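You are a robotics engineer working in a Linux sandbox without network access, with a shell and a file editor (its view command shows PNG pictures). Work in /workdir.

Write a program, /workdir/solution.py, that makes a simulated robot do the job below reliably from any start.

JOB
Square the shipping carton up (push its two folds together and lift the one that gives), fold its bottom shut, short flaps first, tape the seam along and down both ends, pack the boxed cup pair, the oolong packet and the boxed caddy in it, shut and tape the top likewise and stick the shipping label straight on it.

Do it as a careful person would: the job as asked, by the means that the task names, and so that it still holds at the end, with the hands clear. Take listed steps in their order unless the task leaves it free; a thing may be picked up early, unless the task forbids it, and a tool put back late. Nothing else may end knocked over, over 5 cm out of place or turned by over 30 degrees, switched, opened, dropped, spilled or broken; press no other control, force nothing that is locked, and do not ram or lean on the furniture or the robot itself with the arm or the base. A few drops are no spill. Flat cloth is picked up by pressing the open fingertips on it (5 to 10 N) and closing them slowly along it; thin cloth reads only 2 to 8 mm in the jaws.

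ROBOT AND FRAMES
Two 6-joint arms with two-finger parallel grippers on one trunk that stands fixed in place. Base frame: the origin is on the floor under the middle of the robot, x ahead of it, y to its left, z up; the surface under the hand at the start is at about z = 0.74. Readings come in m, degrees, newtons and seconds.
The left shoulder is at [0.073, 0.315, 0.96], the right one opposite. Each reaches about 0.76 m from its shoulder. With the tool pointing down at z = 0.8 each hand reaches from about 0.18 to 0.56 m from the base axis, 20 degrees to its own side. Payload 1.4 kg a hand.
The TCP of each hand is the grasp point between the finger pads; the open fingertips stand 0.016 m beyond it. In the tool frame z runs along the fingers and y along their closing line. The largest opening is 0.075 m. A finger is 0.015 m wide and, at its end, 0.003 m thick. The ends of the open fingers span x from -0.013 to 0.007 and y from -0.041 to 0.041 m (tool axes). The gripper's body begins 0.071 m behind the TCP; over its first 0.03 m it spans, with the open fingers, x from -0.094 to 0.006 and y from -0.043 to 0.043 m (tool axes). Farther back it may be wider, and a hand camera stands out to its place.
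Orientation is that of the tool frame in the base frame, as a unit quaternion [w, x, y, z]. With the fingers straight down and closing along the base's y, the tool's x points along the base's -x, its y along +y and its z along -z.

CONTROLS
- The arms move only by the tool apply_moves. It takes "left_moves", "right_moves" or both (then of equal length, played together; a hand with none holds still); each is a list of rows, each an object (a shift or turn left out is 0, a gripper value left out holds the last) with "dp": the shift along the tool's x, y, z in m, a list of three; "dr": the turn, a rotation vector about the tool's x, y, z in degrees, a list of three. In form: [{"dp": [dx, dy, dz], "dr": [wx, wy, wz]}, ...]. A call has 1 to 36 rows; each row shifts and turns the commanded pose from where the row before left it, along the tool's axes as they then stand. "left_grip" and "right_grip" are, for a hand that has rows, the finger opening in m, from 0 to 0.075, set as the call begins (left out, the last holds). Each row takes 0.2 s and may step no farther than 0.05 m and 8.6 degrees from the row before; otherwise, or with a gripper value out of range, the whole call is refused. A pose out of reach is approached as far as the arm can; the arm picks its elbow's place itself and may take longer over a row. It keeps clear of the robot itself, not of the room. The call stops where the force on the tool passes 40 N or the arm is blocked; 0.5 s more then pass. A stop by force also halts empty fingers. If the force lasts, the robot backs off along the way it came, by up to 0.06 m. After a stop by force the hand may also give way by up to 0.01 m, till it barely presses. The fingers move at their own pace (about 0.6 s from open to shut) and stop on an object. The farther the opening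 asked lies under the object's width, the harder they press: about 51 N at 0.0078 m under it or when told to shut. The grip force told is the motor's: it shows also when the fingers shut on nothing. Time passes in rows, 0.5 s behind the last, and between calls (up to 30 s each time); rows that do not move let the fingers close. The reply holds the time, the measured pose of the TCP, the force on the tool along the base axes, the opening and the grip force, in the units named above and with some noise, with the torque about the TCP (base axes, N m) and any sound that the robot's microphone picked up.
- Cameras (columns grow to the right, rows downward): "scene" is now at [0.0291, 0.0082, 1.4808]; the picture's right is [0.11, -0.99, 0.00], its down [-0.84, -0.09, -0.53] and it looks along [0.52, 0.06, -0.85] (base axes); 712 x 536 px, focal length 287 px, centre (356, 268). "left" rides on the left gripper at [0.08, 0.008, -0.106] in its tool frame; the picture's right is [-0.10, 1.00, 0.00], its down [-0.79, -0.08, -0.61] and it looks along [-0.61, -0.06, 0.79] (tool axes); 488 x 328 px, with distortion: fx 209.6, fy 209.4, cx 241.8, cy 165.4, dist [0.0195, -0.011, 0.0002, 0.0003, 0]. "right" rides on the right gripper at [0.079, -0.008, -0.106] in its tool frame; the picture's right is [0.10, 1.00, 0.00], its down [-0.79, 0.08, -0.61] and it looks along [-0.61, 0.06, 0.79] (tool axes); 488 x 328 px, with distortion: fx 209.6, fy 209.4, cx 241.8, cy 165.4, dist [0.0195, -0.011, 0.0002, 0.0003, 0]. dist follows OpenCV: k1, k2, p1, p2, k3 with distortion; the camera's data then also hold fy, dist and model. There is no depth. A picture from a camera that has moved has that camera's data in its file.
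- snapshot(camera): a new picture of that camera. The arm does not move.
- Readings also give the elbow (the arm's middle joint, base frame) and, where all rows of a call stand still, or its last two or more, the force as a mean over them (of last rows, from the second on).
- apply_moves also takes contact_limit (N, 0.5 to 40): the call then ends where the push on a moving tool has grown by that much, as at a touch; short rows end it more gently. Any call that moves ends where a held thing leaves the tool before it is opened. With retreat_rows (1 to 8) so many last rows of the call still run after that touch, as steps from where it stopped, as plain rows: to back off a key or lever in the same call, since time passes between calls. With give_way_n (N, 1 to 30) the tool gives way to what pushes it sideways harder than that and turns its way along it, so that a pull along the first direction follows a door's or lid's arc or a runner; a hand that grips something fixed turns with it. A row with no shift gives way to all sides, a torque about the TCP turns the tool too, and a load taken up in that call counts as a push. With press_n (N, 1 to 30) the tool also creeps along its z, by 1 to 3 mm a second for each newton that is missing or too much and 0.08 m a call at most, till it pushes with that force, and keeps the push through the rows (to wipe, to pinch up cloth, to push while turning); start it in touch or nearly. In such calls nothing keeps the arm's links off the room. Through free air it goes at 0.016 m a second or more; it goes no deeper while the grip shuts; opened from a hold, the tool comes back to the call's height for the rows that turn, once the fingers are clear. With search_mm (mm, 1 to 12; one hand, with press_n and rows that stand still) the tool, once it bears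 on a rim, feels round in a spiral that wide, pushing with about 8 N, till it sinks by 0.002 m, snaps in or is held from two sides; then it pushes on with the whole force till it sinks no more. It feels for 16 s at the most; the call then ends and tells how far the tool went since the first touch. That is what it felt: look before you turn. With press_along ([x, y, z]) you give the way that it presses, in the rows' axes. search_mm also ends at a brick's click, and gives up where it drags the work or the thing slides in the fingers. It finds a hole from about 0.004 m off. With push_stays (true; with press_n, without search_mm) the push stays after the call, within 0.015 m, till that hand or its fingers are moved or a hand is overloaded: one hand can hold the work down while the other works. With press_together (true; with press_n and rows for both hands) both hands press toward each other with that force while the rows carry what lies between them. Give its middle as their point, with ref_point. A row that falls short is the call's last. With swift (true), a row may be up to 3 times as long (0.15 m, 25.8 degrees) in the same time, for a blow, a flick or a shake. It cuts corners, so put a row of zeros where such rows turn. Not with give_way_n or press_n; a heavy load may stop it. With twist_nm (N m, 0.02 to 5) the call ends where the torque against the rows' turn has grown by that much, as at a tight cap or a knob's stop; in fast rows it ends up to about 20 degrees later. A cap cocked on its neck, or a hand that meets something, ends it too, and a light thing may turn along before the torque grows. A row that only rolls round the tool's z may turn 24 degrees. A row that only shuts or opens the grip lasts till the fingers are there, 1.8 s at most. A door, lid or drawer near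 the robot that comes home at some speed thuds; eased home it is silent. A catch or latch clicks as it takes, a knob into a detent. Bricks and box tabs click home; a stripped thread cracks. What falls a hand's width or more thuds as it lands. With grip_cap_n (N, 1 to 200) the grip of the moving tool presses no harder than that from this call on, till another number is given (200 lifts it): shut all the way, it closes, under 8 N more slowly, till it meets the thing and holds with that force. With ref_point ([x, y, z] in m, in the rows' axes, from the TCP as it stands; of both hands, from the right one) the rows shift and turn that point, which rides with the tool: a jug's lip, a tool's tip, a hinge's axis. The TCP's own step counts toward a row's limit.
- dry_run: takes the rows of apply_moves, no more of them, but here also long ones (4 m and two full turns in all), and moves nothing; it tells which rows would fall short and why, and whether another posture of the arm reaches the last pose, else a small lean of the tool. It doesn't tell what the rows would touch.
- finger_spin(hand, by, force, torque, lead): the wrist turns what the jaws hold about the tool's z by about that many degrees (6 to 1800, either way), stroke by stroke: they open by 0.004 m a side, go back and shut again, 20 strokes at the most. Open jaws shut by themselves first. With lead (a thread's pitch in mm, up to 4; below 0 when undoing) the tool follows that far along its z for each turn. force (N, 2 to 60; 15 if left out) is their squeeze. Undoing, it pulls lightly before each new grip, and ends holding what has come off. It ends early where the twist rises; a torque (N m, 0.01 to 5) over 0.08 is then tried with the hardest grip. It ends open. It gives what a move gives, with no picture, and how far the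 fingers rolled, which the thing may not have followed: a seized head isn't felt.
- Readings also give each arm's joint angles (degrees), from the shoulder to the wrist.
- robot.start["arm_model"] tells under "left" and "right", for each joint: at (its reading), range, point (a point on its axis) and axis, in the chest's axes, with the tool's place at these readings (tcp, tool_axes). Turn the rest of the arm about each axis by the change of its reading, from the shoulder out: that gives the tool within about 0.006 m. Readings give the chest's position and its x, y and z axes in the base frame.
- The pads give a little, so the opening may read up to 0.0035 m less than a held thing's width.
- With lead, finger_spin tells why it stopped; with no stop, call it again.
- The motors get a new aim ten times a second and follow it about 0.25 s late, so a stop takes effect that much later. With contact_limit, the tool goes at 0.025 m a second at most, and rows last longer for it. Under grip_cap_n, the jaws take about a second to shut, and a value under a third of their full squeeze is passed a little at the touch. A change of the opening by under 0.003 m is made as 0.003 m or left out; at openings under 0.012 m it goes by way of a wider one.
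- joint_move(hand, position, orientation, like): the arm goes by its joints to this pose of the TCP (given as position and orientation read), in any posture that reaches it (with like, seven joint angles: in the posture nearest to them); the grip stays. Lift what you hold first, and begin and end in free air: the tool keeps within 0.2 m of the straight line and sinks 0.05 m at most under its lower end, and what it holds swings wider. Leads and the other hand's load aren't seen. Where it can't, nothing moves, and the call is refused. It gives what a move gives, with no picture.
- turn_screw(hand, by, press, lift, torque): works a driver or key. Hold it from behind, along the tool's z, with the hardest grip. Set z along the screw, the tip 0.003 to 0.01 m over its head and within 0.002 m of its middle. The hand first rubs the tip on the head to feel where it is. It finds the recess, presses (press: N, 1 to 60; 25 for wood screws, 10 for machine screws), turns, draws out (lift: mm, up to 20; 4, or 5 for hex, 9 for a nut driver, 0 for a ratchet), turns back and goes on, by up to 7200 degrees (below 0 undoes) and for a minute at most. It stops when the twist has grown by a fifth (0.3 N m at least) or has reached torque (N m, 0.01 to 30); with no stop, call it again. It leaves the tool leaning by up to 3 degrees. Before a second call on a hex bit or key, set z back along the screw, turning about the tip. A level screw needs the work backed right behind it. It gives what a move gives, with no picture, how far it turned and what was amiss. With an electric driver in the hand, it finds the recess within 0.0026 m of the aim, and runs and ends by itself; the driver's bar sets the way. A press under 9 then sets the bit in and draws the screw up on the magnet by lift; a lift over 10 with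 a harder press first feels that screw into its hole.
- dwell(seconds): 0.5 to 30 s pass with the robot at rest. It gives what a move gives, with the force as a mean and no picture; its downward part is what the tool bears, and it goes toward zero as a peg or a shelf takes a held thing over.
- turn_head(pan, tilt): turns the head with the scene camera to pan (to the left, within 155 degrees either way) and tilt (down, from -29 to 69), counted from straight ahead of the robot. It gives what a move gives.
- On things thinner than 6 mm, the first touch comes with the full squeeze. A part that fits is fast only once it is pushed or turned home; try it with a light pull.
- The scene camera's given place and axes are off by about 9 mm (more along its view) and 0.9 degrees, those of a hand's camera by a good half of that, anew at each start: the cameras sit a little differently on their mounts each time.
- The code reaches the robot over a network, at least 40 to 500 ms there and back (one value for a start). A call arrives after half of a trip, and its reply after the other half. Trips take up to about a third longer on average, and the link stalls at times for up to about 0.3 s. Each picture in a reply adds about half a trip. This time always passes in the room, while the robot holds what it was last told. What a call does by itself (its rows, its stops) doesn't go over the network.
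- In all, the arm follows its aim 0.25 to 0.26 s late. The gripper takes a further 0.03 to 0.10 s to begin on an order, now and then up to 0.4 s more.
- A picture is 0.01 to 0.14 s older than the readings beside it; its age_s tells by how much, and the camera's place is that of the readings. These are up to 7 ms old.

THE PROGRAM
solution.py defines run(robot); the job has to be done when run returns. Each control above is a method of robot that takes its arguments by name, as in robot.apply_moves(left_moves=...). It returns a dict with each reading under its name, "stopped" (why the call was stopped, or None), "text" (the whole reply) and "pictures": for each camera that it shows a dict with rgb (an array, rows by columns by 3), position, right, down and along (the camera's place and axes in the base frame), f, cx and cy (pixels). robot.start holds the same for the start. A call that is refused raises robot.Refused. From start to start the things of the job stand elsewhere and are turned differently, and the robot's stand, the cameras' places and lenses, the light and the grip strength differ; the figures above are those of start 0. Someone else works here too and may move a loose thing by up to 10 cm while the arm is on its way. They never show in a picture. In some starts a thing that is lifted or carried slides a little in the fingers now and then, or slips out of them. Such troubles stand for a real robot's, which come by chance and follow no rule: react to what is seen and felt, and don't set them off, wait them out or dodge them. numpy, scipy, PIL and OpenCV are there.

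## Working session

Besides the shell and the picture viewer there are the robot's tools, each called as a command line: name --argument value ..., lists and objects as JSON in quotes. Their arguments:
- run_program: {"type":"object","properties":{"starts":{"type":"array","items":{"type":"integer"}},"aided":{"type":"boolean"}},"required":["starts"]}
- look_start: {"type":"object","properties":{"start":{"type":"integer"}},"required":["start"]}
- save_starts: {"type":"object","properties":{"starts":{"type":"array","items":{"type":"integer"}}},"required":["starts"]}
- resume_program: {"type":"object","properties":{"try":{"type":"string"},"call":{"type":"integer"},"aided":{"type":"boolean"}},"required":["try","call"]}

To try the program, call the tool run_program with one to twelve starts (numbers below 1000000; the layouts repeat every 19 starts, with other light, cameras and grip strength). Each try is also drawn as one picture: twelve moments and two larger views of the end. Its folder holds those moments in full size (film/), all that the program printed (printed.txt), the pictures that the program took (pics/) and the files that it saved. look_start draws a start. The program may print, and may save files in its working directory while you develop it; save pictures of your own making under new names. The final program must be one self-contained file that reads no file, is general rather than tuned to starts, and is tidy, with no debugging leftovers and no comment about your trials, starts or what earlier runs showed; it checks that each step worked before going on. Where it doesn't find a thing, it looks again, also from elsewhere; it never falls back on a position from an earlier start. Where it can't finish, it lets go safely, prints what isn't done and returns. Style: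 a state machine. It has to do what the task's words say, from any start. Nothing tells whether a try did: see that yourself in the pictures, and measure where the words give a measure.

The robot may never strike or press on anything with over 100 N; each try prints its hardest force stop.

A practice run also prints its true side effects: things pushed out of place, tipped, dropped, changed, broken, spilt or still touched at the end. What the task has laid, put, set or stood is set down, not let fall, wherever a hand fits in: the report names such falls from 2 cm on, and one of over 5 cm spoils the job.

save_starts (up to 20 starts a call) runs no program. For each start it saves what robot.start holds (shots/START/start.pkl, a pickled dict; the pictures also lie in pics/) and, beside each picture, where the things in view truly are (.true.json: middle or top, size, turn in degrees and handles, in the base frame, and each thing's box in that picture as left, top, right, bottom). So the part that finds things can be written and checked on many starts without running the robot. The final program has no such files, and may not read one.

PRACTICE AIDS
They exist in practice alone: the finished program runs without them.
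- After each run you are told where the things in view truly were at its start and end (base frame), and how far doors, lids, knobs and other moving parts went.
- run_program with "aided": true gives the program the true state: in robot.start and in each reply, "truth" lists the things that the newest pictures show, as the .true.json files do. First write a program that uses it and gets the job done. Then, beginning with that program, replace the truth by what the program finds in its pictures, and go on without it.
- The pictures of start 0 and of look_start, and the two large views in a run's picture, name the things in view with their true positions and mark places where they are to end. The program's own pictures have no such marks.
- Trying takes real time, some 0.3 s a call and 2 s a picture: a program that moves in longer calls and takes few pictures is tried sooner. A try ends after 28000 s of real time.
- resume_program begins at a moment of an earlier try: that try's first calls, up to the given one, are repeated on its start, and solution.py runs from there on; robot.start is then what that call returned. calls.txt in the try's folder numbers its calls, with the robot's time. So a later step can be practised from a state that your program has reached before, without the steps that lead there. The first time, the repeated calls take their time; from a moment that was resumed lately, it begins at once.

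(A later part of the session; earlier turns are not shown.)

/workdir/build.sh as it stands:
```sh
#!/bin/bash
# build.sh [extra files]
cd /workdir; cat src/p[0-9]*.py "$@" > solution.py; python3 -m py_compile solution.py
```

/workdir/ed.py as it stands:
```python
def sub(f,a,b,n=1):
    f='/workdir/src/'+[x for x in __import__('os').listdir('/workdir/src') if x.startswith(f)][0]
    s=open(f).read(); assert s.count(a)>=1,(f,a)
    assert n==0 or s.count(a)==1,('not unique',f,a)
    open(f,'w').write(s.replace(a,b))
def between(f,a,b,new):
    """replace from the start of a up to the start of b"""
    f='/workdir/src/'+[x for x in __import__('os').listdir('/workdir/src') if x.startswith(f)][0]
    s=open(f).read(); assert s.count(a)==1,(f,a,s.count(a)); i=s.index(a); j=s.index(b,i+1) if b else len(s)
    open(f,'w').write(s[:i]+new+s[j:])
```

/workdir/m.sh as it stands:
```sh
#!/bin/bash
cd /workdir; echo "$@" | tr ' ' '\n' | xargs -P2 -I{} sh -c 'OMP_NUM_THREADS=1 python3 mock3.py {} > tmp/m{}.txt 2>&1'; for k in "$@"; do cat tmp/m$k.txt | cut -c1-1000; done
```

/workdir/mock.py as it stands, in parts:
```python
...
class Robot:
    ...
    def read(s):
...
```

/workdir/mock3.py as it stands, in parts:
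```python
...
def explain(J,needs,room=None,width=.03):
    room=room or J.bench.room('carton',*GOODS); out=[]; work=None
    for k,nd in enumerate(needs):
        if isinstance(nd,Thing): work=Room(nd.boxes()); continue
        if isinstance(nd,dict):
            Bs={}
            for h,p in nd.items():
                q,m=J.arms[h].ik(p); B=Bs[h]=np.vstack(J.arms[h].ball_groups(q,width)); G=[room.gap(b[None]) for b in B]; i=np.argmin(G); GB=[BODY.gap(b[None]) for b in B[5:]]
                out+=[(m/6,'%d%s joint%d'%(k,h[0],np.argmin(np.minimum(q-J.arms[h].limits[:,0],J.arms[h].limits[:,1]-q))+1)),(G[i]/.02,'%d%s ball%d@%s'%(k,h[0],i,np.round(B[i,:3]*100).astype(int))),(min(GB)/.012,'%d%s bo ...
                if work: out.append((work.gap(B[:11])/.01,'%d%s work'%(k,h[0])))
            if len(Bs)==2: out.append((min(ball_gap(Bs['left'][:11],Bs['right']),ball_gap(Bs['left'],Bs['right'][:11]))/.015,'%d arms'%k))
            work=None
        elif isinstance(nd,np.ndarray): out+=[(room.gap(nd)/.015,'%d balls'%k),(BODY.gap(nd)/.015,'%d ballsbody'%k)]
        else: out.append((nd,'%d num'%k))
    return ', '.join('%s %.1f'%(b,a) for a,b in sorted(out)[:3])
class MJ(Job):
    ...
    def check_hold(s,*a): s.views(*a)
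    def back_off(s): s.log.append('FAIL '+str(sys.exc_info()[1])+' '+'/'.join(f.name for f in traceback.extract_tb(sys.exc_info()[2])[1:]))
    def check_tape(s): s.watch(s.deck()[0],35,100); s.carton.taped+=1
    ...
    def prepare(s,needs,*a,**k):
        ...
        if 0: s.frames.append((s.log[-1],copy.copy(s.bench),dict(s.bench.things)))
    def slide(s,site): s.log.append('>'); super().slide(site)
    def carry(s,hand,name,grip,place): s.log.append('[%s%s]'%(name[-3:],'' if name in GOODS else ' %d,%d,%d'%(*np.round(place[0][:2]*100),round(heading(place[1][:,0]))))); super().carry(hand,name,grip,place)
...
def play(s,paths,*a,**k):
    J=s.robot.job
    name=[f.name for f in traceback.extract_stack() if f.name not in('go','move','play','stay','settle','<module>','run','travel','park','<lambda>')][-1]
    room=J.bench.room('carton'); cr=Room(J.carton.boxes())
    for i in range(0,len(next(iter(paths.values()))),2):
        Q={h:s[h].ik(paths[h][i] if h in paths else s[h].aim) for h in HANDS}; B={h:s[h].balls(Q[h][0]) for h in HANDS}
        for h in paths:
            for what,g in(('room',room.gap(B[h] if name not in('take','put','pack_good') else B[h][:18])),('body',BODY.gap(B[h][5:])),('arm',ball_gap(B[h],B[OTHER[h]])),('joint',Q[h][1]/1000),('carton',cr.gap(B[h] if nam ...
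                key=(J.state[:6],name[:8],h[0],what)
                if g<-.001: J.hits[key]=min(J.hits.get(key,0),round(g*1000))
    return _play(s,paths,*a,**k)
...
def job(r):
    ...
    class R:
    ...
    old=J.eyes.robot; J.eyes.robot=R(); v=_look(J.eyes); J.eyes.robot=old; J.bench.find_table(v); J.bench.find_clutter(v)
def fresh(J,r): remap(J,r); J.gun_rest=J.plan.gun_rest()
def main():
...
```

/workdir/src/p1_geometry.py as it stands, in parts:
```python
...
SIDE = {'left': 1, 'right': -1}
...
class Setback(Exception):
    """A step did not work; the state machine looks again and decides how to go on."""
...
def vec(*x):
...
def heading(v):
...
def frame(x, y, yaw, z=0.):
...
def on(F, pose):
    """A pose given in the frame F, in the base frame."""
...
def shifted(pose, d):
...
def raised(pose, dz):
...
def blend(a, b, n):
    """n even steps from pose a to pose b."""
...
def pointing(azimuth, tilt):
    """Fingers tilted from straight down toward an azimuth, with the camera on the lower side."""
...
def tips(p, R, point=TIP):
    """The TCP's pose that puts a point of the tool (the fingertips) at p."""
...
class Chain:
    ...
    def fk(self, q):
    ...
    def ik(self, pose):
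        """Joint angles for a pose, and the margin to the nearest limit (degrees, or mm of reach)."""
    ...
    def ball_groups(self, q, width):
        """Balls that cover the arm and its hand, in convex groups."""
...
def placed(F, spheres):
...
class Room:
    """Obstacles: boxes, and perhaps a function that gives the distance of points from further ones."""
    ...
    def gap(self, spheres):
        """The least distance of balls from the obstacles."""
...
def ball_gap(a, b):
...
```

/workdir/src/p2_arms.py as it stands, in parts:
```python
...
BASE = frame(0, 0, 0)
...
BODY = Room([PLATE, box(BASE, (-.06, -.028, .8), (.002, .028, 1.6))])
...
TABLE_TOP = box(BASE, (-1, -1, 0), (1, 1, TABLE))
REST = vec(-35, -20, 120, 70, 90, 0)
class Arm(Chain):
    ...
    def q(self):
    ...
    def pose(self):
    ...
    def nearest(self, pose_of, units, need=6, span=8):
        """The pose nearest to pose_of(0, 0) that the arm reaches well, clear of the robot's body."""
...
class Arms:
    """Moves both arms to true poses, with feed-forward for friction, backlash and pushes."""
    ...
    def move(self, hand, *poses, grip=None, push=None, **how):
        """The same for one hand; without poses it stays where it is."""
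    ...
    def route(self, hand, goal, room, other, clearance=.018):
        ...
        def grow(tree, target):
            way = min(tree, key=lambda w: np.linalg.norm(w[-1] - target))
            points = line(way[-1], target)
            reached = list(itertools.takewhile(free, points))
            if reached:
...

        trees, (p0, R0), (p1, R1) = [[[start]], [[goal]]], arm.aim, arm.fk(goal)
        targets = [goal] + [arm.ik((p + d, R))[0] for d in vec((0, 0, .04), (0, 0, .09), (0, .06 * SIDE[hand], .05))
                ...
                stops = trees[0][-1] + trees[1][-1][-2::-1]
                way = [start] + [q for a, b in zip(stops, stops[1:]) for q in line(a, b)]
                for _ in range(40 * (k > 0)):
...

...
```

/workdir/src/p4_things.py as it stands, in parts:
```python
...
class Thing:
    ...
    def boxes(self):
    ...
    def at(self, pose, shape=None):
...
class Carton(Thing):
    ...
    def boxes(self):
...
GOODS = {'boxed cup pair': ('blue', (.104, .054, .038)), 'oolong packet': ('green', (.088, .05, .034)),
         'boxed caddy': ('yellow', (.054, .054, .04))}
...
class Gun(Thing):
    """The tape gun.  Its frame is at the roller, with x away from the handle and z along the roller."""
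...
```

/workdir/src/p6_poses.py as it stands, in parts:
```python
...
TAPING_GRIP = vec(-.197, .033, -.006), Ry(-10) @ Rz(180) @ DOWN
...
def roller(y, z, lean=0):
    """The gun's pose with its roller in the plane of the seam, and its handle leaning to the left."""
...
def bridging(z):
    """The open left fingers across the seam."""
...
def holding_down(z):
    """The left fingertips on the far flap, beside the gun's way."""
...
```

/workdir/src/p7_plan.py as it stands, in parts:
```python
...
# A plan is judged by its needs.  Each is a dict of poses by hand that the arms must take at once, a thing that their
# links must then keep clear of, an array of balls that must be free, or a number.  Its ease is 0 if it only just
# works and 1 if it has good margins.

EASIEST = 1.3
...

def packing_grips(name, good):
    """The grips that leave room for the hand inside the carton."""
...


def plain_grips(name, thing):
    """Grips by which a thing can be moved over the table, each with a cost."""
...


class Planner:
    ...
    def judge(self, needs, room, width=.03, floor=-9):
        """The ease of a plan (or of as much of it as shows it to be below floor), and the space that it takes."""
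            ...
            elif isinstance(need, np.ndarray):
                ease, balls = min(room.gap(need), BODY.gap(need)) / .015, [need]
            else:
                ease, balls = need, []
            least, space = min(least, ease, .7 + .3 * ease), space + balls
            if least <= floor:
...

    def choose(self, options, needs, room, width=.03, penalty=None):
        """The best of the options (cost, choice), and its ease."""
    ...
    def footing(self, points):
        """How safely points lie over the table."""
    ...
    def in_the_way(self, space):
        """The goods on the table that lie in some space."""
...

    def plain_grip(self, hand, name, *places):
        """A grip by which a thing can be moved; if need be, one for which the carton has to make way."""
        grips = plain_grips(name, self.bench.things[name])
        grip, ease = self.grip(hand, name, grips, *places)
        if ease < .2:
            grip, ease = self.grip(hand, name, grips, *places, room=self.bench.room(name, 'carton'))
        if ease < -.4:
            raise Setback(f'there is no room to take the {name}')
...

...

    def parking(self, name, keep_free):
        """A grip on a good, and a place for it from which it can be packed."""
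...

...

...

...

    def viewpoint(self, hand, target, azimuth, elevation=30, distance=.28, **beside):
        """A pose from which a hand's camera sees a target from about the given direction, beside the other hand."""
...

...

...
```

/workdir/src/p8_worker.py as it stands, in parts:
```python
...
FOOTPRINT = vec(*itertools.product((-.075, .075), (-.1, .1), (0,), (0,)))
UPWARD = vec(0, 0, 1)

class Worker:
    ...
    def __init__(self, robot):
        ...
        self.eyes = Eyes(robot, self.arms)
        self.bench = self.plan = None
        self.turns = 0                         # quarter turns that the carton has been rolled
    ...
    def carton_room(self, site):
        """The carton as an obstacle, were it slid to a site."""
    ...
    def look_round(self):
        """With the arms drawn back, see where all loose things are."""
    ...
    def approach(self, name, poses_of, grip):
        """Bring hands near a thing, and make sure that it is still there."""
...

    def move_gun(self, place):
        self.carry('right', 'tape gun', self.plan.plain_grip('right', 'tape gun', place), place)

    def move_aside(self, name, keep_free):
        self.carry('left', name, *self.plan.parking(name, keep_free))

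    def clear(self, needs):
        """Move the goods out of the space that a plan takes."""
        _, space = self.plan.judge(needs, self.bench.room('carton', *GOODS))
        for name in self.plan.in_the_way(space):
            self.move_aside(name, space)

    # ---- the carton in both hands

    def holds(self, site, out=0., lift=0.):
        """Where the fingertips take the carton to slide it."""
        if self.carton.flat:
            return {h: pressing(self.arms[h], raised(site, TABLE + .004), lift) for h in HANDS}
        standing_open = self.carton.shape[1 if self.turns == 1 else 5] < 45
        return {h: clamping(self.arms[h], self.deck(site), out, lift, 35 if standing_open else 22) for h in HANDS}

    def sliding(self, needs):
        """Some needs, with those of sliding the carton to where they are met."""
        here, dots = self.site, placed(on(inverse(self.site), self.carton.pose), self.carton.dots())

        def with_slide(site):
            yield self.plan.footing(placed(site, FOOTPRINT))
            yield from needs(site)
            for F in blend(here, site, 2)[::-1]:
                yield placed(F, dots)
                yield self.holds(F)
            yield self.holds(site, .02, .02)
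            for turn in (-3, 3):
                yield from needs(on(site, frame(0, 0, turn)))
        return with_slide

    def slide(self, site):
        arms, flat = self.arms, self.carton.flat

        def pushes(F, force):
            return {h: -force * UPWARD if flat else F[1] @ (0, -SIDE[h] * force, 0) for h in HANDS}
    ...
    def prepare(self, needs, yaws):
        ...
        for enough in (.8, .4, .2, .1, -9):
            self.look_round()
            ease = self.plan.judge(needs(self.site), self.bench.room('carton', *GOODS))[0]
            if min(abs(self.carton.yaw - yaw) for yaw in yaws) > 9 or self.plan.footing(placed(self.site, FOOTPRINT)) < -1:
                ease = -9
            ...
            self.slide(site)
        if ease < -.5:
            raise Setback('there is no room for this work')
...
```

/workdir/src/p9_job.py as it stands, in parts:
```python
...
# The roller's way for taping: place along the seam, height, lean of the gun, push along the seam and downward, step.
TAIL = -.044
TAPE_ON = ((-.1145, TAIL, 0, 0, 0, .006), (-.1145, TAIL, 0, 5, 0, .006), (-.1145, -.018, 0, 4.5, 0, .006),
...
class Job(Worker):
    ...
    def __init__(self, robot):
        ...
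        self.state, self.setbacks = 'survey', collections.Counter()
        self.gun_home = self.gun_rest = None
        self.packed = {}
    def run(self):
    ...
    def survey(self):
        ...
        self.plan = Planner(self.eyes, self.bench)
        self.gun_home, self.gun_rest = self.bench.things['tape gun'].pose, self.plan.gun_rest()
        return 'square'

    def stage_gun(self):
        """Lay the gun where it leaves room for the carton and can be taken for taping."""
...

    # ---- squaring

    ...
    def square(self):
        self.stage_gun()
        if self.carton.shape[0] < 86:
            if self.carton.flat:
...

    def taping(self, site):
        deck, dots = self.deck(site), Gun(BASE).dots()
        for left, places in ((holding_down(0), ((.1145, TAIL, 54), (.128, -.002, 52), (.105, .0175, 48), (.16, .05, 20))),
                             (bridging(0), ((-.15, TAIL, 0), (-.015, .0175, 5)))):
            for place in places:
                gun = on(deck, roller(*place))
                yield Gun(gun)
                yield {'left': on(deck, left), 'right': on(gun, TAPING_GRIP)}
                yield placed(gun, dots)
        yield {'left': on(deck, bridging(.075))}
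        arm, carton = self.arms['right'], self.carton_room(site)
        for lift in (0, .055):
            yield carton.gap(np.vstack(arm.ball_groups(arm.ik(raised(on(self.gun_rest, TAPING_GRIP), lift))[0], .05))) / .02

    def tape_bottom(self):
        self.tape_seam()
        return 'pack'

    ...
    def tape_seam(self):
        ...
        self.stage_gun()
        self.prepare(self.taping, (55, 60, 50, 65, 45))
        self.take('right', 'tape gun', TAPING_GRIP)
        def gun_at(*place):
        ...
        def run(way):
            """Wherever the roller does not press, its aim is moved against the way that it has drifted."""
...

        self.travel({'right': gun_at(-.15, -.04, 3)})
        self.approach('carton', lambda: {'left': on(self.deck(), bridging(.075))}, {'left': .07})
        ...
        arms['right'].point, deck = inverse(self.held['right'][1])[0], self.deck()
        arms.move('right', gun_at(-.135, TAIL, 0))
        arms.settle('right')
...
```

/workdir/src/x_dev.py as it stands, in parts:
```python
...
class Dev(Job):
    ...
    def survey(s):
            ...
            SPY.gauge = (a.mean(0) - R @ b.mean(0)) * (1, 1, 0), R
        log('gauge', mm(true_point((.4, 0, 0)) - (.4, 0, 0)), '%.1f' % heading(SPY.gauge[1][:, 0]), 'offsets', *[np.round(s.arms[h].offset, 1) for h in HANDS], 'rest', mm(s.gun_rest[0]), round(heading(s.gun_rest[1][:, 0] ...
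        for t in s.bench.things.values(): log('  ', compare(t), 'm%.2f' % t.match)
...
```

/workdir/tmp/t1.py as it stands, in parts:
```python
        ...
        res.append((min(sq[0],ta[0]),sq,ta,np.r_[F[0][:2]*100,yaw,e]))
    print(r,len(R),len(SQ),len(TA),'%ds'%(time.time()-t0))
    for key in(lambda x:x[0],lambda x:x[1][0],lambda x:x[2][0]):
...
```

```bash
cd /workdir; python3 - <<'E'
s=open('tmp/t1.py').read()
s=s[:s.index("    print(r,len(R)")]+'''    o=''
    cand=[(x,R[i]) for i,x in enumerate(res) if R[i][1]<-30]
    for a in (0,.25,.5,.75,1.2):
        b=max(cand,key=lambda c:min(c[1][2],.8)-3*(placed(c[1][0],dots)[:,:2]@(a,1)).max())[0]; o+=' | %.1f %.1f %s'%(b[1][0],b[2][0],np.round(b[3][:3]).astype(int))
    print(r,'best %.1f'%max(res,key=lambda x:x[0])[0],o)
'''
open('tmp/t1.py','w').write(s)
E
(OMP_NUM_THREADS=1 python3 tmp/t1.py 0 1 2 3 4 5 6 8 9 > tmp/o1.txt 2>&1 & OMP_NUM_THREADS=1 python3 tmp/t1.py 10 11 12 13 14 15 16 17 18 > tmp/o2.txt 2>&1; wait); cat tmp/o1.txt tmp/o2.txt | sed 's/  */ /g'
```

```text
0 best 1.3 | 1.2 1.3 [ 46 -51 -64] | 1.3 1.3 [ 38 -47 -57] | 1.3 1.3 [ 38 -47 -57] | 1.3 1.3 [ 38 -47 -57] | 1.3 1.3 [ 31 -46 -71]
1 best 1.3 | 1.2 1.1 [ 49 -55 -71] | 1.3 1.3 [ 38 -50 -57] | 1.3 1.3 [ 38 -50 -57] | 1.3 1.3 [ 38 -50 -57] | 1.3 1.3 [ 31 -51 -71]
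2 best 1.3 | 1.2 1.3 [ 52 -51 -64] | 1.3 1.3 [ 42 -45 -50] | 1.3 1.3 [ 42 -45 -50] | 1.3 1.3 [ 36 -48 -64] | 1.3 1.3 [ 31 -46 -71]
3 best 1.1 | 1.0 1.1 [ 48 -41 -50] | 1.1 1.3 [ 42 -39 -43] | 1.1 1.3 [ 42 -39 -43] | 1.1 1.3 [ 42 -39 -43] | 0.7 0.5 [ 31 -37 -71]
4 best 1.3 | 1.0 1.1 [ 56 -50 -64] | 1.3 1.3 [ 42 -45 -50] | 1.3 1.3 [ 42 -45 -50] | 1.3 1.3 [ 42 -45 -50] | 1.2 1.1 [ 37 -45 -71]
5 best 1.3 | 1.3 1.3 [ 42 -44 -50] | 1.3 1.3 [ 42 -44 -50] | 1.3 1.3 [ 42 -44 -50] | 1.3 1.3 [ 42 -44 -50] | 1.3 1.3 [ 42 -44 -50]
6 best 1.1 | 0.8 0.4 [ 39 -58 -78] | 1.0 0.5 [ 37 -57 -71] | 1.1 1.1 [ 34 -53 -64] | 1.1 1.1 [ 34 -53 -64] | 1.2 1.1 [ 24 -55 -85]
8 best 1.2 | 1.2 1.2 [ 50 -47 -57] | 1.2 1.3 [ 40 -45 -50] | 1.2 1.3 [ 40 -45 -50] | 1.2 1.3 [ 40 -45 -50] | 1.1 1.1 [ 31 -42 -71]
9 best 1.3 | 1.2 1.3 [ 45 -60 -78] | 1.2 1.3 [ 45 -60 -78] | 1.2 1.3 [ 35 -58 -71] | 1.2 1.3 [ 35 -58 -71] | 1.3 1.3 [ 27 -54 -78]
10 best 1.3 | 1.2 1.2 [ 52 -51 -64] | 1.3 1.3 [ 44 -46 -50] | 1.3 1.3 [ 44 -46 -50] | 1.3 1.3 [ 38 -46 -57] | 1.3 1.3 [ 33 -48 -71]
11 best 1.2 | 1.3 1.2 [ 40 -50 -57] | 1.3 1.2 [ 40 -50 -57] | 1.3 1.2 [ 40 -50 -57] | 1.3 1.2 [ 40 -50 -57] | 1.3 1.0 [ 27 -45 -78]
12 best 0.8 | 0.8 0.4 [ 39 -59 -78] | 1.0 0.4 [ 37 -58 -71] | 1.0 0.8 [ 34 -54 -64] | 1.0 0.8 [ 34 -54 -64] | 1.0 0.5 [ 31 -55 -71]
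13 best 1.1 | 1.1 1.1 [ 44 -51 -57] | 1.1 1.2 [ 36 -50 -57] | 1.1 1.2 [ 36 -50 -57] | 1.1 1.2 [ 36 -50 -57] | 1.1 1.2 [ 36 -50 -57]
14 best 1.0 | 0.6 1.1 [ 46 -39 -43] | 1.0 1.2 [ 42 -38 -43] | 1.0 1.2 [ 40 -39 -50] | 1.0 1.2 [ 40 -39 -50] | 0.3 0.3 [ 31 -36 -71]
15 best 1.2 | 1.1 1.3 [ 44 -39 -43] | 1.1 1.3 [ 44 -39 -43] | 1.1 1.3 [ 44 -39 -43] | 1.1 1.3 [ 44 -39 -43] | 1.1 1.1 [ 34 -36 -64]
16 best 1.1 | 1.0 1.0 [ 44 -51 -64] | 1.1 1.2 [ 36 -49 -57] | 1.1 1.2 [ 36 -49 -57] | 1.1 1.2 [ 36 -49 -57] | 1.1 1.2 [ 36 -49 -57]
17 best 1.3 | 1.3 1.1 [ 48 -51 -64] | 1.3 1.3 [ 40 -49 -57] | 1.3 1.3 [ 40 -49 -57] | 1.3 1.3 [ 40 -49 -57] | 1.3 1.1 [ 27 -45 -78]
18 best 1.3 | 1.3 0.9 [ 48 -51 -64] | 1.3 1.3 [ 38 -47 -57] | 1.3 1.3 [ 40 -45 -50] | 1.3 1.3 [ 38 -47 -57] | 1.3 1.2 [ 31 -47 -71]
```

```bash
cd /workdir; cat > tmp/e.py <<'E'
from ed import *
sub('p7','''# links must then keep clear of, an array of balls that must be free, or a number.  Its ease is 0 if it only just
# works and 1 if it has good margins.''','''# links must then keep clear of, an array of balls that must be free, a number, or further needs with a room of their
# own.  Its ease is 0 if it only just works and 1 if it has good margins.''')
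sub('p7','''            else:
                ease, balls = need, []''','''            elif isinstance(need, tuple):
                ease, *balls = self.judge(*need, width, floor)
            else:
                ease, balls = need, []''')
sub('p7','''ease, balls = min(room.gap(need), BODY.gap(need)) / .015, [need]''','''ease, balls = min(room.gap(need), BODY.gap(need)) / .015, [need]
                ease -= ease < 0''')
between('p7','    def plain_grip','    def packing_grip','''    def plain_grip(self, hand, name, *places):
        """A grip by which a thing can be moved, and its ease; if need be, one for which the carton has to make way."""
        grips = plain_grips(name, self.bench.things[name])
        grip, ease = self.grip(hand, name, grips, *places)
        return (grip, ease) if ease > .2 else self.grip(hand, name, grips, *places, room=self.bench.room(name, 'carton'))

''')
between('p7','    def parking','    def viewpoint','''    def parking(self, name, grip, keep_free):
        """A place to which a grip can bring a good, if possible one from which it can be packed."""
        good, room = self.bench.things[name], self.bench.room(name)
        dots, packing = good.dots(), packing_grips(name, good)

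        def needs(F):
            body = placed(F, dots)
            yield self.footing(body) - .3
            yield body + (0, 0, 0, .004)
            yield from ({'left': raised(on(F, grip), lift)} for lift in (0, .06))
            yield Room(good.at(F).boxes()).gap(keep_free) / .03
            yield max(.6, *(self.judge([{'left': raised(on(F, g), lift)} for lift in (0, .06)], room, .075)[0] for g in packing))

        options = [(.6 * math.hypot(x - .33, y - .55), frame(x, y, yaw, good.pose[0][2])) for x in np.arange(.24, .6, .02)
                   for y in np.arange(.04, .6, .02) for yaw in range(0, 360, 30)]
        place, ease = self.choose(options, needs, room, .075)
        if ease < 0:
            raise Setback(f'there is no room to set the {name} down')
        return place

    def gun_rest(self):
        """A place out of the carton's way where the gun can be taken by the taping grip; best the one where it lies."""
        gun = self.bench.things['tape gun']
        (grip, _), dots = self.plain_grip('right', 'tape gun'), gun.dots()

        def needs(F):
            yield self.footing(on(F, frame(-.115, .045, 0))[0][None]) - (.5 if F is gun.pose else 1)
            for g in (TAPING_GRIP,) if F is gun.pose else (TAPING_GRIP, grip):
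                yield from ({'right': raised(on(F, g), lift)} for lift in (0, .07))
            yield EASIEST if F is gun.pose else placed(F, dots)

        rests = [on(frame(x, y, yaw, gun.pose[0][2]), frame(*-TAPING_GRIP[0][:2], 0)) for x in np.arange(.26, .5, .015)
                 for y in np.arange(-.42, -.15, .01) for yaw in range(-85, -35, 7)]
        options = [(5 * (placed(F, dots)[:, :2] @ (.6, 1)).max() + .6 * (F is not gun.pose), F) for F in rests + [gun.pose]]
        rest, ease = self.choose(options, needs, self.bench.room('tape gun'), .05)
        if ease < -.1:
            raise Setback('there is no room to take the tape gun')
        return rest

''')
between('p8','    def move_gun','    def clear','''    def move_gun(self, place):
        grip, ease = self.plan.plain_grip('right', 'tape gun', place)
        if ease < -1:
            raise Setback('there is no room to take the tape gun')
        self.carry('right', 'tape gun', grip, place)

    def stage_gun(self):
        """Lay the gun where it leaves room for the carton and can be taken for taping."""
        rest = self.plan.gun_rest()
        if rest is not self.bench.things['tape gun'].pose:
            self.move_gun(rest)

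    def drag(self, name, keep_free):
        """With the shut fingertips on its top, draw a good that cannot be gripped to where it can."""
        arms, good = self.arms, self.bench.things[name]
        room, dots, grips = self.bench.room(name), good.dots(), plain_grips(name, good)

        def touch(F, lift=0.):
            place = F[0] + UPWARD * (GOODS[name][1][2] / 2 + lift)
            way = heading(place - arms['left'].base[0])
            return arms['left'].nearest(lambda turn, tilt: tips(place, pointing(way + turn, tilt)), (10, 5))

        def needs(F):
            yield self.plan.footing(placed(F, dots))
            for between in blend(good.pose, F, 3):
                yield from (placed(between, dots), {'left': touch(between)})
            yield self.plan.choose(grips, lambda grip: [{'left': on(F, grip)}], room, .075)[1]
            yield max(.7, Room(good.at(F).boxes()).gap(keep_free) / .03)

        shifts = [vec(x, y, 0) for x in np.arange(-.12, .13, .015) for y in np.arange(-.12, .13, .02)]
        place, ease = self.plan.choose([(4 * np.linalg.norm(d), shifted(good.pose, d)) for d in shifts], needs, room, 0)
        if ease < .1:
            raise Setback(f'there is no room to take the {name}')
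        self.approach(name, lambda: {'left': touch(self.bench.things[name].pose, .025)}, {'left': 0})
        start = self.bench.things[name].pose
        arms.move('left', touch(start), step=.007)
        arms.move('left', rows=3, push=-5 * UPWARD)
        arms.move('left', *[touch(F) for F in blend(start, place, 3)], step=.006)
        arms.move('left', touch(place, .04), push=np.zeros(3))
        self.bench.things[name] = good.at(place)
        self.look_round()

    def move_aside(self, name, keep_free):
        for _ in range(3):
            grip, ease = self.plan.plain_grip('left', name)
            if ease > 0:
                return self.carry('left', name, grip, self.plan.parking(name, grip, keep_free))
            self.drag(name, keep_free)
        raise Setback(f'there is no room to take the {name}')

''')
sub('p8','''        for name in self.plan.in_the_way(space):
            self.move_aside(name, space)''','''        for name in sorted(self.plan.in_the_way(space), key=lambda name: -self.plan.plain_grip('left', name)[1]):
            self.move_aside(name, space)''')
sub('p8','''            self.look_round()
            ease = self''','''            self.look_round()
            self.stage_gun()
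            ease = self''')
sub('p8','if ease < -.5:','if ease < -.2:')
between('p9','    def stage_gun','    # ---- squaring','')
sub('p9','self.gun_home = self.gun_rest = None','self.gun_home = None')
sub('p9',"self.gun_home, self.gun_rest = self.bench.things['tape gun'].pose, self.plan.gun_rest()","self.gun_home = self.bench.things['tape gun'].pose")
sub('p9','''        self.stage_gun()
        if self.carton.shape[0] < 86:''','''        self.look_round()
        if self.carton.shape[0] < 86:''')
sub('p9','''        self.stage_gun()
        self.prepare(self.taping''','''        self.prepare(self.taping''')
between('p9','    def taping','    def tape_bottom','''    def taping(self, site):
        deck, gun, arm = self.deck(site), self.bench.things['tape gun'], self.arms['right']

        def with_gun():
            for left, places in ((holding_down(0), ((.1145, TAIL, 54), (.128, -.002, 52), (.105, .0175, 48), (.16, .05, 20))),
                                 (bridging(0), ((-.15, TAIL, 0), (-.015, .0175, 5)))):
                for place in places:
                    F = on(deck, roller(*place))
                    yield from (Gun(F), {'left': on(deck, left), 'right': on(F, TAPING_GRIP)}, placed(F, GUN_DOTS))
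            yield {'left': on(deck, bridging(.075))}

        yield with_gun(), self.bench.room('carton', 'tape gun', *GOODS)
        carton = self.carton_room(site)
        for lift in (0, .055):
            yield carton.gap(np.vstack(arm.ball_groups(arm.ik(raised(on(gun.pose, TAPING_GRIP), lift))[0], .05))) / .02

''')
sub('p9','''TAIL = -.044''','''GUN_DOTS, TAIL = Gun(BASE).dots(), -.044''')
sub('x_dev',", 'rest', mm(s.gun_rest[0]), round(heading(s.gun_rest[1][:, 0])))",")")
sub('x_dev',"    def back_off(s):","    def carry(s, hand, name, grip, place): log('carry', name, 'to', mm(place[0]), round(heading(place[1][:, 0]))); super().carry(hand, name, grip, place)\n    def back_off(s):")
E
PYTHONPATH=. python3 tmp/e.py; ./build.sh
python3 - <<'E'
s=open('mock3.py').read()
s=s.replace("; J.gun_rest=J.plan.gun_rest()","").replace("        if isinstance(nd,Thing): work=Room(nd.boxes()); continue","        if isinstance(nd,Thing): work=Room(nd.boxes()); continue\n        if isinstance(nd,tuple): out.append((J.plan.judge(*nd)[0],'%d nested'%k)); continue")
s=s.replace("    def slide(s,site)","    def drag(s,name,k): s.log.append('[drag %s]'%name[-3:]); super().drag(name,k)\n    def slide(s,site)").replace("('carton',cr.gap(","('carton',1 if name=='roll' else cr.gap(").replace("('take','put','pack_good')","('take','put','pack_good','drag')")
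open('mock3.py','w').write(s)
E
V=5 ./m.sh 3 4 6 12 13 14 15 16 | sed 's/ | [0-9]* calls//'
```

```text
3 [gun 41,-38,-50] [ket] > sq(41,10,0)0.6 gr(40,17,0)1.3 fo(38,10,8)1.3 > ta(41,-3,60)1.0 > gr(39,12,0)1.3 gr(39,15,0)1.3 pa(39,15,-10)1.0 pa(39,15,-10)0.8 pa(39,15,-10)0.3 {12 num 0.3, 4l work 1.1, 8l work 1.5} [ddy] pa(39,15,-10)1.0 > fo(39,12,8)1.3 > ta(41,-2,55)0.8 > la(39,4,5)1.3 [gun 51,-21,-2] 21s 
4 [gun 44,-41,-50] [ket] [air] > sq(47,9,0)0.8 > gr(50,12,0)1.3 fo(45,7,0)1.3 > ta(48,-9,55)1.1 > gr(54,-8,0)1.3 gr(56,-8,0)1.3 pa(44,10,-10)0.7 pa(44,10,-10)0.3 {12 num 0.3, 9l joint4 0.7, 1l joint4 0.7} [ket] pa(44,10,-10)0.7 pa(44,10,-10)0.3 {12 num 0.3, 9l joint4 0.7, 1l joint4 0.7} [ddy] pa(44,10,-10)0.7 > fo(47,10,8)1.3 > ta(48,-11,55)1.1 > la(48,-2,5)1.3 [gun 66,-29,0] 26s 
6 [gun 32,-57,-71] [ddy] [air] [ket] > sq(33,-3,0)1.0 gr(33,4,0)1.0 fo(36,4,0)1.3 > ta(36,-18,50)0.5 FAIL there is no free way for the arm tape_bottom/tape_seam/travel/travel 13s 
12 [gun 37,-58,-78] [ddy] [ket] [drag air] [air] > sq(33,3,0)0.6 gr(33,10,0)0.8 fo(34,6,0)1.3 > ta(38,-14,45)0.4 {0 nested 0.4, 2 num 0.7, 1 num 0.7} > gr(33,-9,0)1.3 gr(36,6,0)1.2 [air] [ket] [ddy] > pa(34,7,-20)1.0 [drag air] [air] pa(34,7,-20)1.0 pa(34,7,-20)0.9 > pa(34,1,-30)0.6 > fo(38,1,8)1.3 > [gun 33,-54,-64] ta(38,-20,45)0.9 > [gun 39,-58,-78] la(34,-14,5)1.3 [gun 46,-44,0] 35s square/take/r/body:-11 square/put/r/body:-8 tidy/put/r/body:-11
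13 [gun 37,-49,-57] [air] [ddy] [drag ket] [ket] > sq(33,1,0)0.8 [ddy] gr(33,8,0)1.3 fo(34,6,0)1.3 > ta(39,-14,55)1.0 > gr(34,1,0)1.3 [ddy] gr(38,3,0)1.3 pa(36,7,-10)0.9 pa(36,7,-10)0.9 pa(36,7,-10)0.9 > fo(36,7,8)1.2 > ta(38,-8,45)0.0 {0 nested 0.0, 1 num 4.0, 2 num 4.1} > la(36,-6,5)1.3 [gun 47,-32,2] 22s square/take/r/body:-2 tidy/put/r/body:-2
14 [gun 41,-37,-50] [air] [ket] > sq(36,12,8)0.5 gr(35,19,8)1.0 fo(39,10,8)1.2 > ta(41,-3,55)0.8 > gr(36,12,0)1.3 gr(38,15,10)1.3 pa(38,15,-10)1.0 pa(38,15,-10)0.9 pa(38,15,-10)0.3 {12 num 0.3, 4l work 1.1, 8l work 1.6} [ddy] pa(38,15,-10)1.0 > fo(38,12,8)1.3 > ta(41,-3,55)1.0 > la(39,3,5)1.3 [gun 51,-23,1] 21s 
15 [gun 44,-36,-50] [air] [ddy] [ket] > sq(44,12,0)0.5 gr(43,19,0)1.1 fo(42,12,8)1.3 > ta(41,0,60)0.7 > gr(39,13,0)1.3 gr(41,16,0)1.3 pa(41,13,-10)1.0 pa(41,13,-10)1.0 pa(41,13,-10)1.0 > fo(42,13,8)1.3 > ta(41,-2,55)1.0 > la(42,3,5)1.3 [gun 56,-23,2] 21s 
16 [gun 39,-47,-50] [ddy] [ket] [air] > sq(33,3,0)0.6 [ket] gr(33,10,0)1.3 fo(34,0,0)1.3 > ta(39,-14,50)1.0 > gr(34,1,0)1.3 [ket] gr(36,6,0)1.3 [air] > pa(34,9,-20)1.0 pa(34,9,-20)1.0 pa(34,9,-20)1.0 > fo(36,0,8)1.1 > ta(39,-9,45)1.0 > la(36,-8,5)1.3 [gun 47,-35,-1] 22s square/take/r/body:-2 square/put/r/body:-2 pack/roll/l/room:-3 tidy/put/r/body:-2
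```

```bash
cd /workdir; cat > tmp/e.py <<'E'
from ed import *
sub('p8','''            self.look_round()
            self.stage_gun()
            ease = self''','''            self.look_round()
            if enough == .8 and self.gun_moved():
                self.stage_gun()
            ease = self''')
sub('p8','''        if rest is not self.bench.things['tape gun'].pose:
            self.move_gun(rest)
''','''        if rest is not self.bench.things['tape gun'].pose:
            self.move_gun(rest)
        self.gun_rest = rest

    def gun_moved(self):
        gun = self.bench.things['tape gun']
        return self.gun_rest is None or abs(placed(gun.pose, GUN_DOTS) - placed(self.gun_rest, GUN_DOTS)).max() > .03
''')
sub('p8','''        self.bench = self.plan = None''','''        self.bench = self.plan = self.gun_rest = None''')
sub('p9','''GUN_DOTS, TAIL = Gun(BASE).dots(), -.044''','''TAIL = -.044''')
sub('p8','''UPWARD = vec(0, 0, 1)''','''GUN_DOTS, UPWARD = Gun(frame(0, 0, 0)).dots(), vec(0, 0, 1)''')
sub('p9','''        self.prepare(self.taping''','''        self.gun_rest = None
        self.prepare(self.taping''')
E
PYTHONPATH=. python3 tmp/e.py; ./build.sh; sed -i 's/def fresh(J,r): remap(J,r)/def fresh(J,r): remap(J,r); J.gun_rest=None/' mock3.py
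cat > tmp/t2.py <<'E'
exec(open('/workdir/mock3.py').read().split('#MAIN')[0])
np.set_printoptions(precision=3,suppress=True,linewidth=200)
_route=Arms.route
def route(s,hand,goal,room,other,clearance=.018):
    w=_route(s,hand,goal,room,other,clearance)
    if w is None:
        a=s[hand]
        for q in(a.ik(a.aim)[0],goal):
            B=a.balls(q); print(hand,q.round(),'room',round(room.gap(B),3),'body',round(BODY.gap(B[5:]),3),'other',round(ball_gap(B,other),3),'own',a.load is not None and round(ball_gap(B[-len(a.load):],B[:8]),3),a.ik(a.fk(q))[1])
    return w
Arms.route=route
J=job('6'); J.run(); print(J.log)
J=job('13')
_p=MJ.prepare
def prep(s,needs,yaws):
    if needs.__name__=='taping':
        for c in((.39,-.14,55),(.39,-.11,55),(.38,-.14,60)): print(c,explain(s,s.sliding(needs)(frame(*c))))
    _p(s,needs,yaws)
MJ.prepare=prep
J.run(); print(J.log)
E
python3 tmp/t2.py
```

```text
right [  -1.    8.  148.   21.   99. -110.] room 0.011 body 0.038 other 0.44 own 0.169 4.806652069055872
right [-18.   6. 111.  -2.  25. -26.] room 0.024 body 0.26 other 0.451 own 0.128 21.836452425480903
taping the bottom: there is no free way for the arm
not done: taping the bottom, packing, folding the top, taping the top, labelling, putting the tape gun back
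['[gun 32,-57,-71]', '[ddy]', '[air]', '[ket]', '>', 'sq(33,-3,0)1.0', 'gr(33,4,0)1.0', 'fo(36,4,0)1.3', '>', 'ta(36,-18,50)0.5', 'FAIL there is no free way for the arm tape_bottom/tape_seam/travel/travel']
(0.39, -0.14, 55) 13 num 1.1, 2 num 1.1, 9 nested 1.1
(0.39, -0.11, 55) 4 balls 0.3, 9 nested 0.6, 1 nested 0.7
(0.38, -0.14, 60) 13 num 0.7, 2 num 0.8, 10 num 0.8
(0.39, -0.14, 55) 12 nested -2.4, 9 nested -2.3, 1 nested -2.1
(0.39, -0.11, 55) 9 nested -1.7, 12 nested -1.4, 1 nested -1.2
(0.38, -0.14, 60) 1 nested -2.0, 12 nested -1.8, 9 nested -1.6
the carton is packed, taped and labelled
['[gun 37,-49,-57]', '[air]', '[ddy]', '[drag ket]', '[ket]', '>', 'sq(33,1,0)0.8', '[ddy]', 'gr(33,8,0)1.3', 'fo(34,6,0)1.3', '>', 'ta(39,-14,55)1.0', '>', 'gr(34,1,0)1.3', '[ddy]', 'gr(38,3,0)1.3', 'pa(36,7,-10)0.9', 'pa(36,7,-10)0.9', 'pa(36,7,-10)0.9', '>', 'fo(36,7,8)1.2', '>', 'ta(38,-8,45)0.0', '>', 'la(36,-6,5)1.3', '[gun 47,-32,2]']
```

```bash
cd /workdir; sed -i "s/out.append((J.plan.judge(\*nd)\[0\],'%d nested'%k)); continue/nn=list(nd[0]); out.append((J.plan.judge(nn,nd[1])[0],'%d(%s)'%(k,explain(J,nn,nd[1])))); continue/" mock3.py
cat > tmp/t2.py <<'E'
exec(open('/workdir/mock3.py').read().split('#MAIN')[0])
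np.set_printoptions(precision=3,suppress=True,linewidth=200)
_route=Arms.route
def route(s,hand,goal,room,other,clearance=.018):
    w=_route(s,hand,goal,room,other,clearance)
    if w is None:
        a=s[hand]; p,R=a.aim; q0=a.ik(a.aim)[0]
        for q in [a.ik((p+(0,0,z),R))[0] for z in(0,.02,.04,.09,.15)]+list(np.linspace(a.ik((p+(0,0,.09),R))[0],goal,7)):
            B=a.balls(q); print(hand,q.round(),'room',round(room.gap(B),3),'table',round(Room([TABLE_TOP]).gap(B),3),'body',round(BODY.gap(B[5:]),3),'other',round(ball_gap(B,other),3),'own',a.load is not None and round(ball_gap(B[-len(a.load):],B[:8]),3),round(a.ik(a.fk(q))[1]))
    return w
Arms.route=route
J=job('6'); J.run(); print(J.log)
J=job('13')
_p=MJ.prepare
def prep(s,needs,yaws):
    if needs.__name__=='taping' and s.turns==3:
        for c in((.39,-.14,55),(.39,-.11,45),(.39,-.11,35),(.39,-.08,35),(.39,-.11,25),(.39,-.05,55),(.39,-.02,60)): print(c,explain(s,needs(frame(*c))))
    _p(s,needs,yaws)
MJ.prepare=prep
J.run()
E
python3 tmp/t2.py
```

```text
right [  -1.    8.  148.   21.   99. -110.] room 0.011 table 0.03 body 0.038 other 0.44 own 0.169 5
right [  -1.    4.  146.   27.   99. -110.] room 0.011 table 0.05 body 0.041 other 0.437 own 0.169 5
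right [  -1.   -0.  144.   33.   99. -110.] room 0.011 table 0.07 body 0.049 other 0.435 own 0.169 5
right [  -1.   -7.  137.   48.   99. -110.] room 0.038 table 0.12 body 0.072 other 0.432 own 0.169 5
right [  -1.  -12.  127.   63.   99. -110.] room 0.06 table 0.18 body 0.101 other 0.43 own 0.168 5
right [  -1.   -7.  137.   48.   99. -110.] room 0.038 table 0.12 body 0.072 other 0.432 own 0.169 5
right [ -4.  -5. 133.  39.  87. -96.] room 0.003 table 0.076 body 0.121 other 0.432 own 0.167 19
right [ -7.  -3. 129.  31.  74. -82.] room -0.002 table 0.038 body 0.143 other 0.434 own 0.162 33
right [ -9.  -1. 124.  23.  62. -68.] room 0.014 table 0.02 body 0.178 other 0.437 own 0.154 47
right [-12.   2. 120.  15.  50. -54.] room 0.029 table 0.03 body 0.208 other 0.441 own 0.146 47
right [-15.   4. 116.   7.  37. -40.] room 0.041 table 0.064 body 0.235 other 0.445 own 0.137 34
right [-18.   6. 111.  -2.  25. -26.] room 0.024 table 0.112 body 0.26 other 0.451 own 0.128 22
taping the bottom: there is no free way for the arm
not done: taping the bottom, packing, folding the top, taping the top, labelling, putting the tape gun back
['[gun 32,-57,-71]', '[ddy]', '[air]', '[ket]', '>', 'sq(33,-3,0)1.0', 'gr(33,4,0)1.0', 'fo(36,4,0)1.3', '>', 'ta(36,-18,50)0.5', 'FAIL there is no free way for the arm tape_bottom/tape_seam/travel/travel']
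(0.39, -0.14, 55) 0(14 balls -1.1, 2 ballsbody 0.9, 1r joint3 1.8) -2.1, 1 num 2.1, 2 num 2.3
(0.39, -0.11, 45) 0(14 balls -0.5, 4r body8 1.6, 2 ballsbody 1.6) -1.5, 1 num 3.5, 2 num 3.6
(0.39, -0.11, 35) 0(4l work -1.1, 7l work -0.7, 10l ball42@[50  7 84] 0.4) -1.1, 1 num 3.4, 2 num 3.5
(0.39, -0.08, 35) 0(7l work -1.7, 4l work -1.2, 4 arms 0.3) -1.7, 1 num 4.2, 2 num 4.4
(0.39, -0.11, 25) 0(7l work -6.5, 4l work -6.2, 4 arms -2.9) -6.5, 1 num 2.7, 2 num 3.1
(0.39, -0.05, 55) 0(14 balls 0.2, 4r body9 0.3, 1r body9 0.8) 0.2, 1 num 5.8, 2 num 5.9
(0.39, -0.02, 60) 0(14 balls -1.2, 4r body9 -0.0, 13r ball29@[ 57 -10  98] 0.1) -2.2, 1 num 7.0, 2 num 7.1
the carton is packed, taped and labelled
```

```bash
cd /workdir; cat > tmp/e.py <<'E'
from ed import *
between('p2','        trees, (p0, R0)','                way = [start] +','''        trees, low = [[[start]], [[goal]]], np.maximum(arm.limits[:, 0] + 1, (-45, -45, 0, -90, 0, -180))
        targets = [goal] + [arm.ik(shifted(arm.fk(q), d))[0] for d in vec((0, 0, .04), (0, 0, .09), (0, 0, .16), (0, .06 * SIDE[hand], .05))
                            for q in (goal, start)]
        for k in range(500):
            target = targets[k] if k < len(targets) else rng.normal((start + goal + REST) / 3, (25, 20, 20, 35, 30, 40))
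            grow(trees[k % 2], np.clip(target, low, arm.limits[:, 1] - 1))
            if grow(trees[1 - k % 2], trees[k % 2][-1][-1]):
                stops = trees[0][-1] + trees[1][-1][-2::-1]
''')
sub('p9',"((-.15, TAIL, 0), (-.015, .0175, 5))","((-.15, 0, 3), (-.132, TAIL, 0), (-.015, .0175, 5))")
sub('p9',"gun_at(-.15, -.04, 3)","gun_at(-.15, 0, 3)")
sub('p9',"gun_at(-.135, TAIL, 0)","gun_at(-.132, TAIL, 0)")
E
PYTHONPATH=. python3 tmp/e.py; ./build.sh; V=5 ./m.sh 0 1 2 5 6 8 9 10 11 12 13 16 17 18 | sed 's/ | [0-9]* calls//; s/ gr([-0-9,]*)1\.[0-9]//g; s/ {12 num 0.3[^}]*}//g; s/ la(.*\] / /'
```

```text
0 [gun 42,-44,-50] [ket] [air] > sq(44,7,0)1.1 fo(44,6,0)1.3 > ta(44,-8,55)1.1 > pa(39,9,-10)0.7 > pa(36,15,-10)1.0 pa(36,15,-10)0.3 [ddy] pa(36,15,-10)1.0 > fo(38,12,8)1.3 > ta(44,-8,55)1.1 > 16s 
1 [gun 38,-49,-57] [air] [ket] > sq(41,4,8)1.3 fo(41,6,0)1.3 > ta(44,-14,55)1.1 > > pa(39,7,-10)0.3 [air] > pa(39,15,-10)1.0 pa(39,15,-10)0.3 [ket] > > pa(39,15,-10)1.0 > pa(39,13,-10)0.7 > fo(41,7,0)1.3 > ta(44,-14,50)1.1 > 23s 
2 [gun 38,-44,-57] [air] [ket] > [ket] sq(42,9,8)1.0 > fo(39,10,8)1.3 > ta(42,-8,55)1.1 > pa(38,10,-10)1.0 pa(38,10,-10)0.7 pa(38,10,-10)0.3 [ddy] pa(38,10,-10)1.0 > fo(38,10,8)1.3 > ta(42,-9,55)1.1 > 18s 
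5 [gun 42,-42,-50] [air] [ket] > sq(45,10,0)1.3 fo(45,6,0)1.3 > ta(45,-5,60)1.1 > > pa(42,18,-20)1.0 pa(42,18,-20)1.0 pa(42,18,-20)0.3 [drag ddy] [ddy] pa(42,18,-20)1.0 > fo(44,12,8)1.3 > ta(45,-5,55)1.1 > 17s 
6 [gun 32,-57,-71] [ddy] [air] [ket] > sq(33,-3,0)1.0 fo(36,4,0)1.3 > ta(36,-18,55)0.7 > [ket] [ddy] [air] > pa(39,9,-20)1.0 [air] pa(39,9,-20)1.0 > pa(34,6,-20)1.0 pa(34,6,-20)1.0 > fo(38,6,8)1.3 > ta(38,-18,45)1.0 > 23s 
8 [gun 41,-43,-50] [air] [ket] [ddy] > [ket] sq(36,12,8)1.1 [ket] fo(36,6,0)1.3 > ta(42,-6,55)1.1 > [ket] pa(38,12,-10)0.8 > pa(39,15,-10)1.0 pa(39,15,-10)1.0 > fo(38,10,8)1.3 > ta(42,-6,55)1.1 > 16s 
9 [gun 35,-54,-64] [ddy] [ket] [air] > sq(39,0,8)1.3 fo(38,3,0)1.3 > ta(41,-5,55)1.0 > [air] [ket] [ddy] pa(39,6,-20)1.0 pa(39,6,-20)1.0 pa(39,6,-20)1.0 > fo(39,6,0)1.3 > ta(41,-17,45)1.1 > 16s 
10 [gun 41,-46,-57] [ket] [air] > sq(47,7,0)1.2 fo(47,6,0)1.3 > ta(45,-9,55)1.1 > [air] pa(41,10,-10)0.3 [air] > pa(41,19,-10)1.0 pa(41,19,-10)0.7 pa(41,19,-10)0.3 [ddy] pa(41,19,-10)1.0 > fo(42,12,8)1.3 > ta(45,-5,55)1.1 > 20s 
11 [gun 40,-47,-57] [ddy] [air] > sq(39,7,8)1.0 fo(39,7,0)1.3 > ta(41,-9,50)1.1 > > pa(42,10,-10)0.3 [air] pa(42,10,-10)0.9 pa(42,10,-10)0.3 [ket] pa(42,10,-10)0.9 pa(42,10,-10)0.9 > fo(41,10,8)1.3 > ta(41,-12,45)1.1 > 16s 
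12 [gun 37,-58,-78] [ddy] [ket] [drag air] [air] > sq(33,3,0)0.6 gr(33,10,0)0.8 fo(34,6,0)1.3 > FAIL there is no room for this work tape_bottom/tape_seam/prepare/prepare 9s square/take/r/body:-11 square/put/r/body:-8
13 [gun 37,-49,-57] [air] [ddy] [drag ket] [ket] > sq(33,1,0)0.8 [ddy] fo(34,6,0)1.3 > ta(39,-14,55)1.0 > [ddy] pa(36,7,-10)0.9 pa(36,7,-10)0.9 pa(36,7,-10)0.9 > fo(36,7,8)1.2 > ta(39,-9,45)0.7 > 14s square/take/r/body:-2 square/put/r/body:-2 tidy/put/r/body:-2
16 [gun 39,-47,-50] [ddy] [ket] [air] > sq(33,3,0)0.6 [ket] fo(34,0,0)1.3 > ta(39,-14,55)1.0 > [ket] [air] > pa(34,9,-20)1.0 pa(34,9,-20)1.0 pa(34,9,-20)1.0 > fo(36,0,8)1.1 > ta(39,-11,45)1.0 > 16s square/take/r/body:-2 square/put/r/body:-2 pack/roll/l/room:-3 tidy/put/r/body:-2
17 [gun 40,-46,-57] [ddy] [ket] > sq(39,9,8)1.1 fo(41,7,0)1.3 > ta(41,-8,55)1.1 > pa(36,10,-10)0.8 pa(36,10,-10)1.0 pa(36,10,-10)1.0 > fo(38,10,8)1.3 > ta(41,-11,55)1.0 > 14s 
18 [gun 38,-47,-57] [air] [ddy] > sq(38,9,8)1.1 fo(38,10,8)1.3 > ta(39,-11,60)1.0 > > pa(41,7,-10)0.3 [air] > pa(41,12,-10)1.0 pa(41,12,-10)0.3 [ket] pa(41,12,-10)1.0 pa(41,12,-10)1.0 > fo(41,12,8)1.3 > ta(39,-8,45)1.0 > 19s 
```

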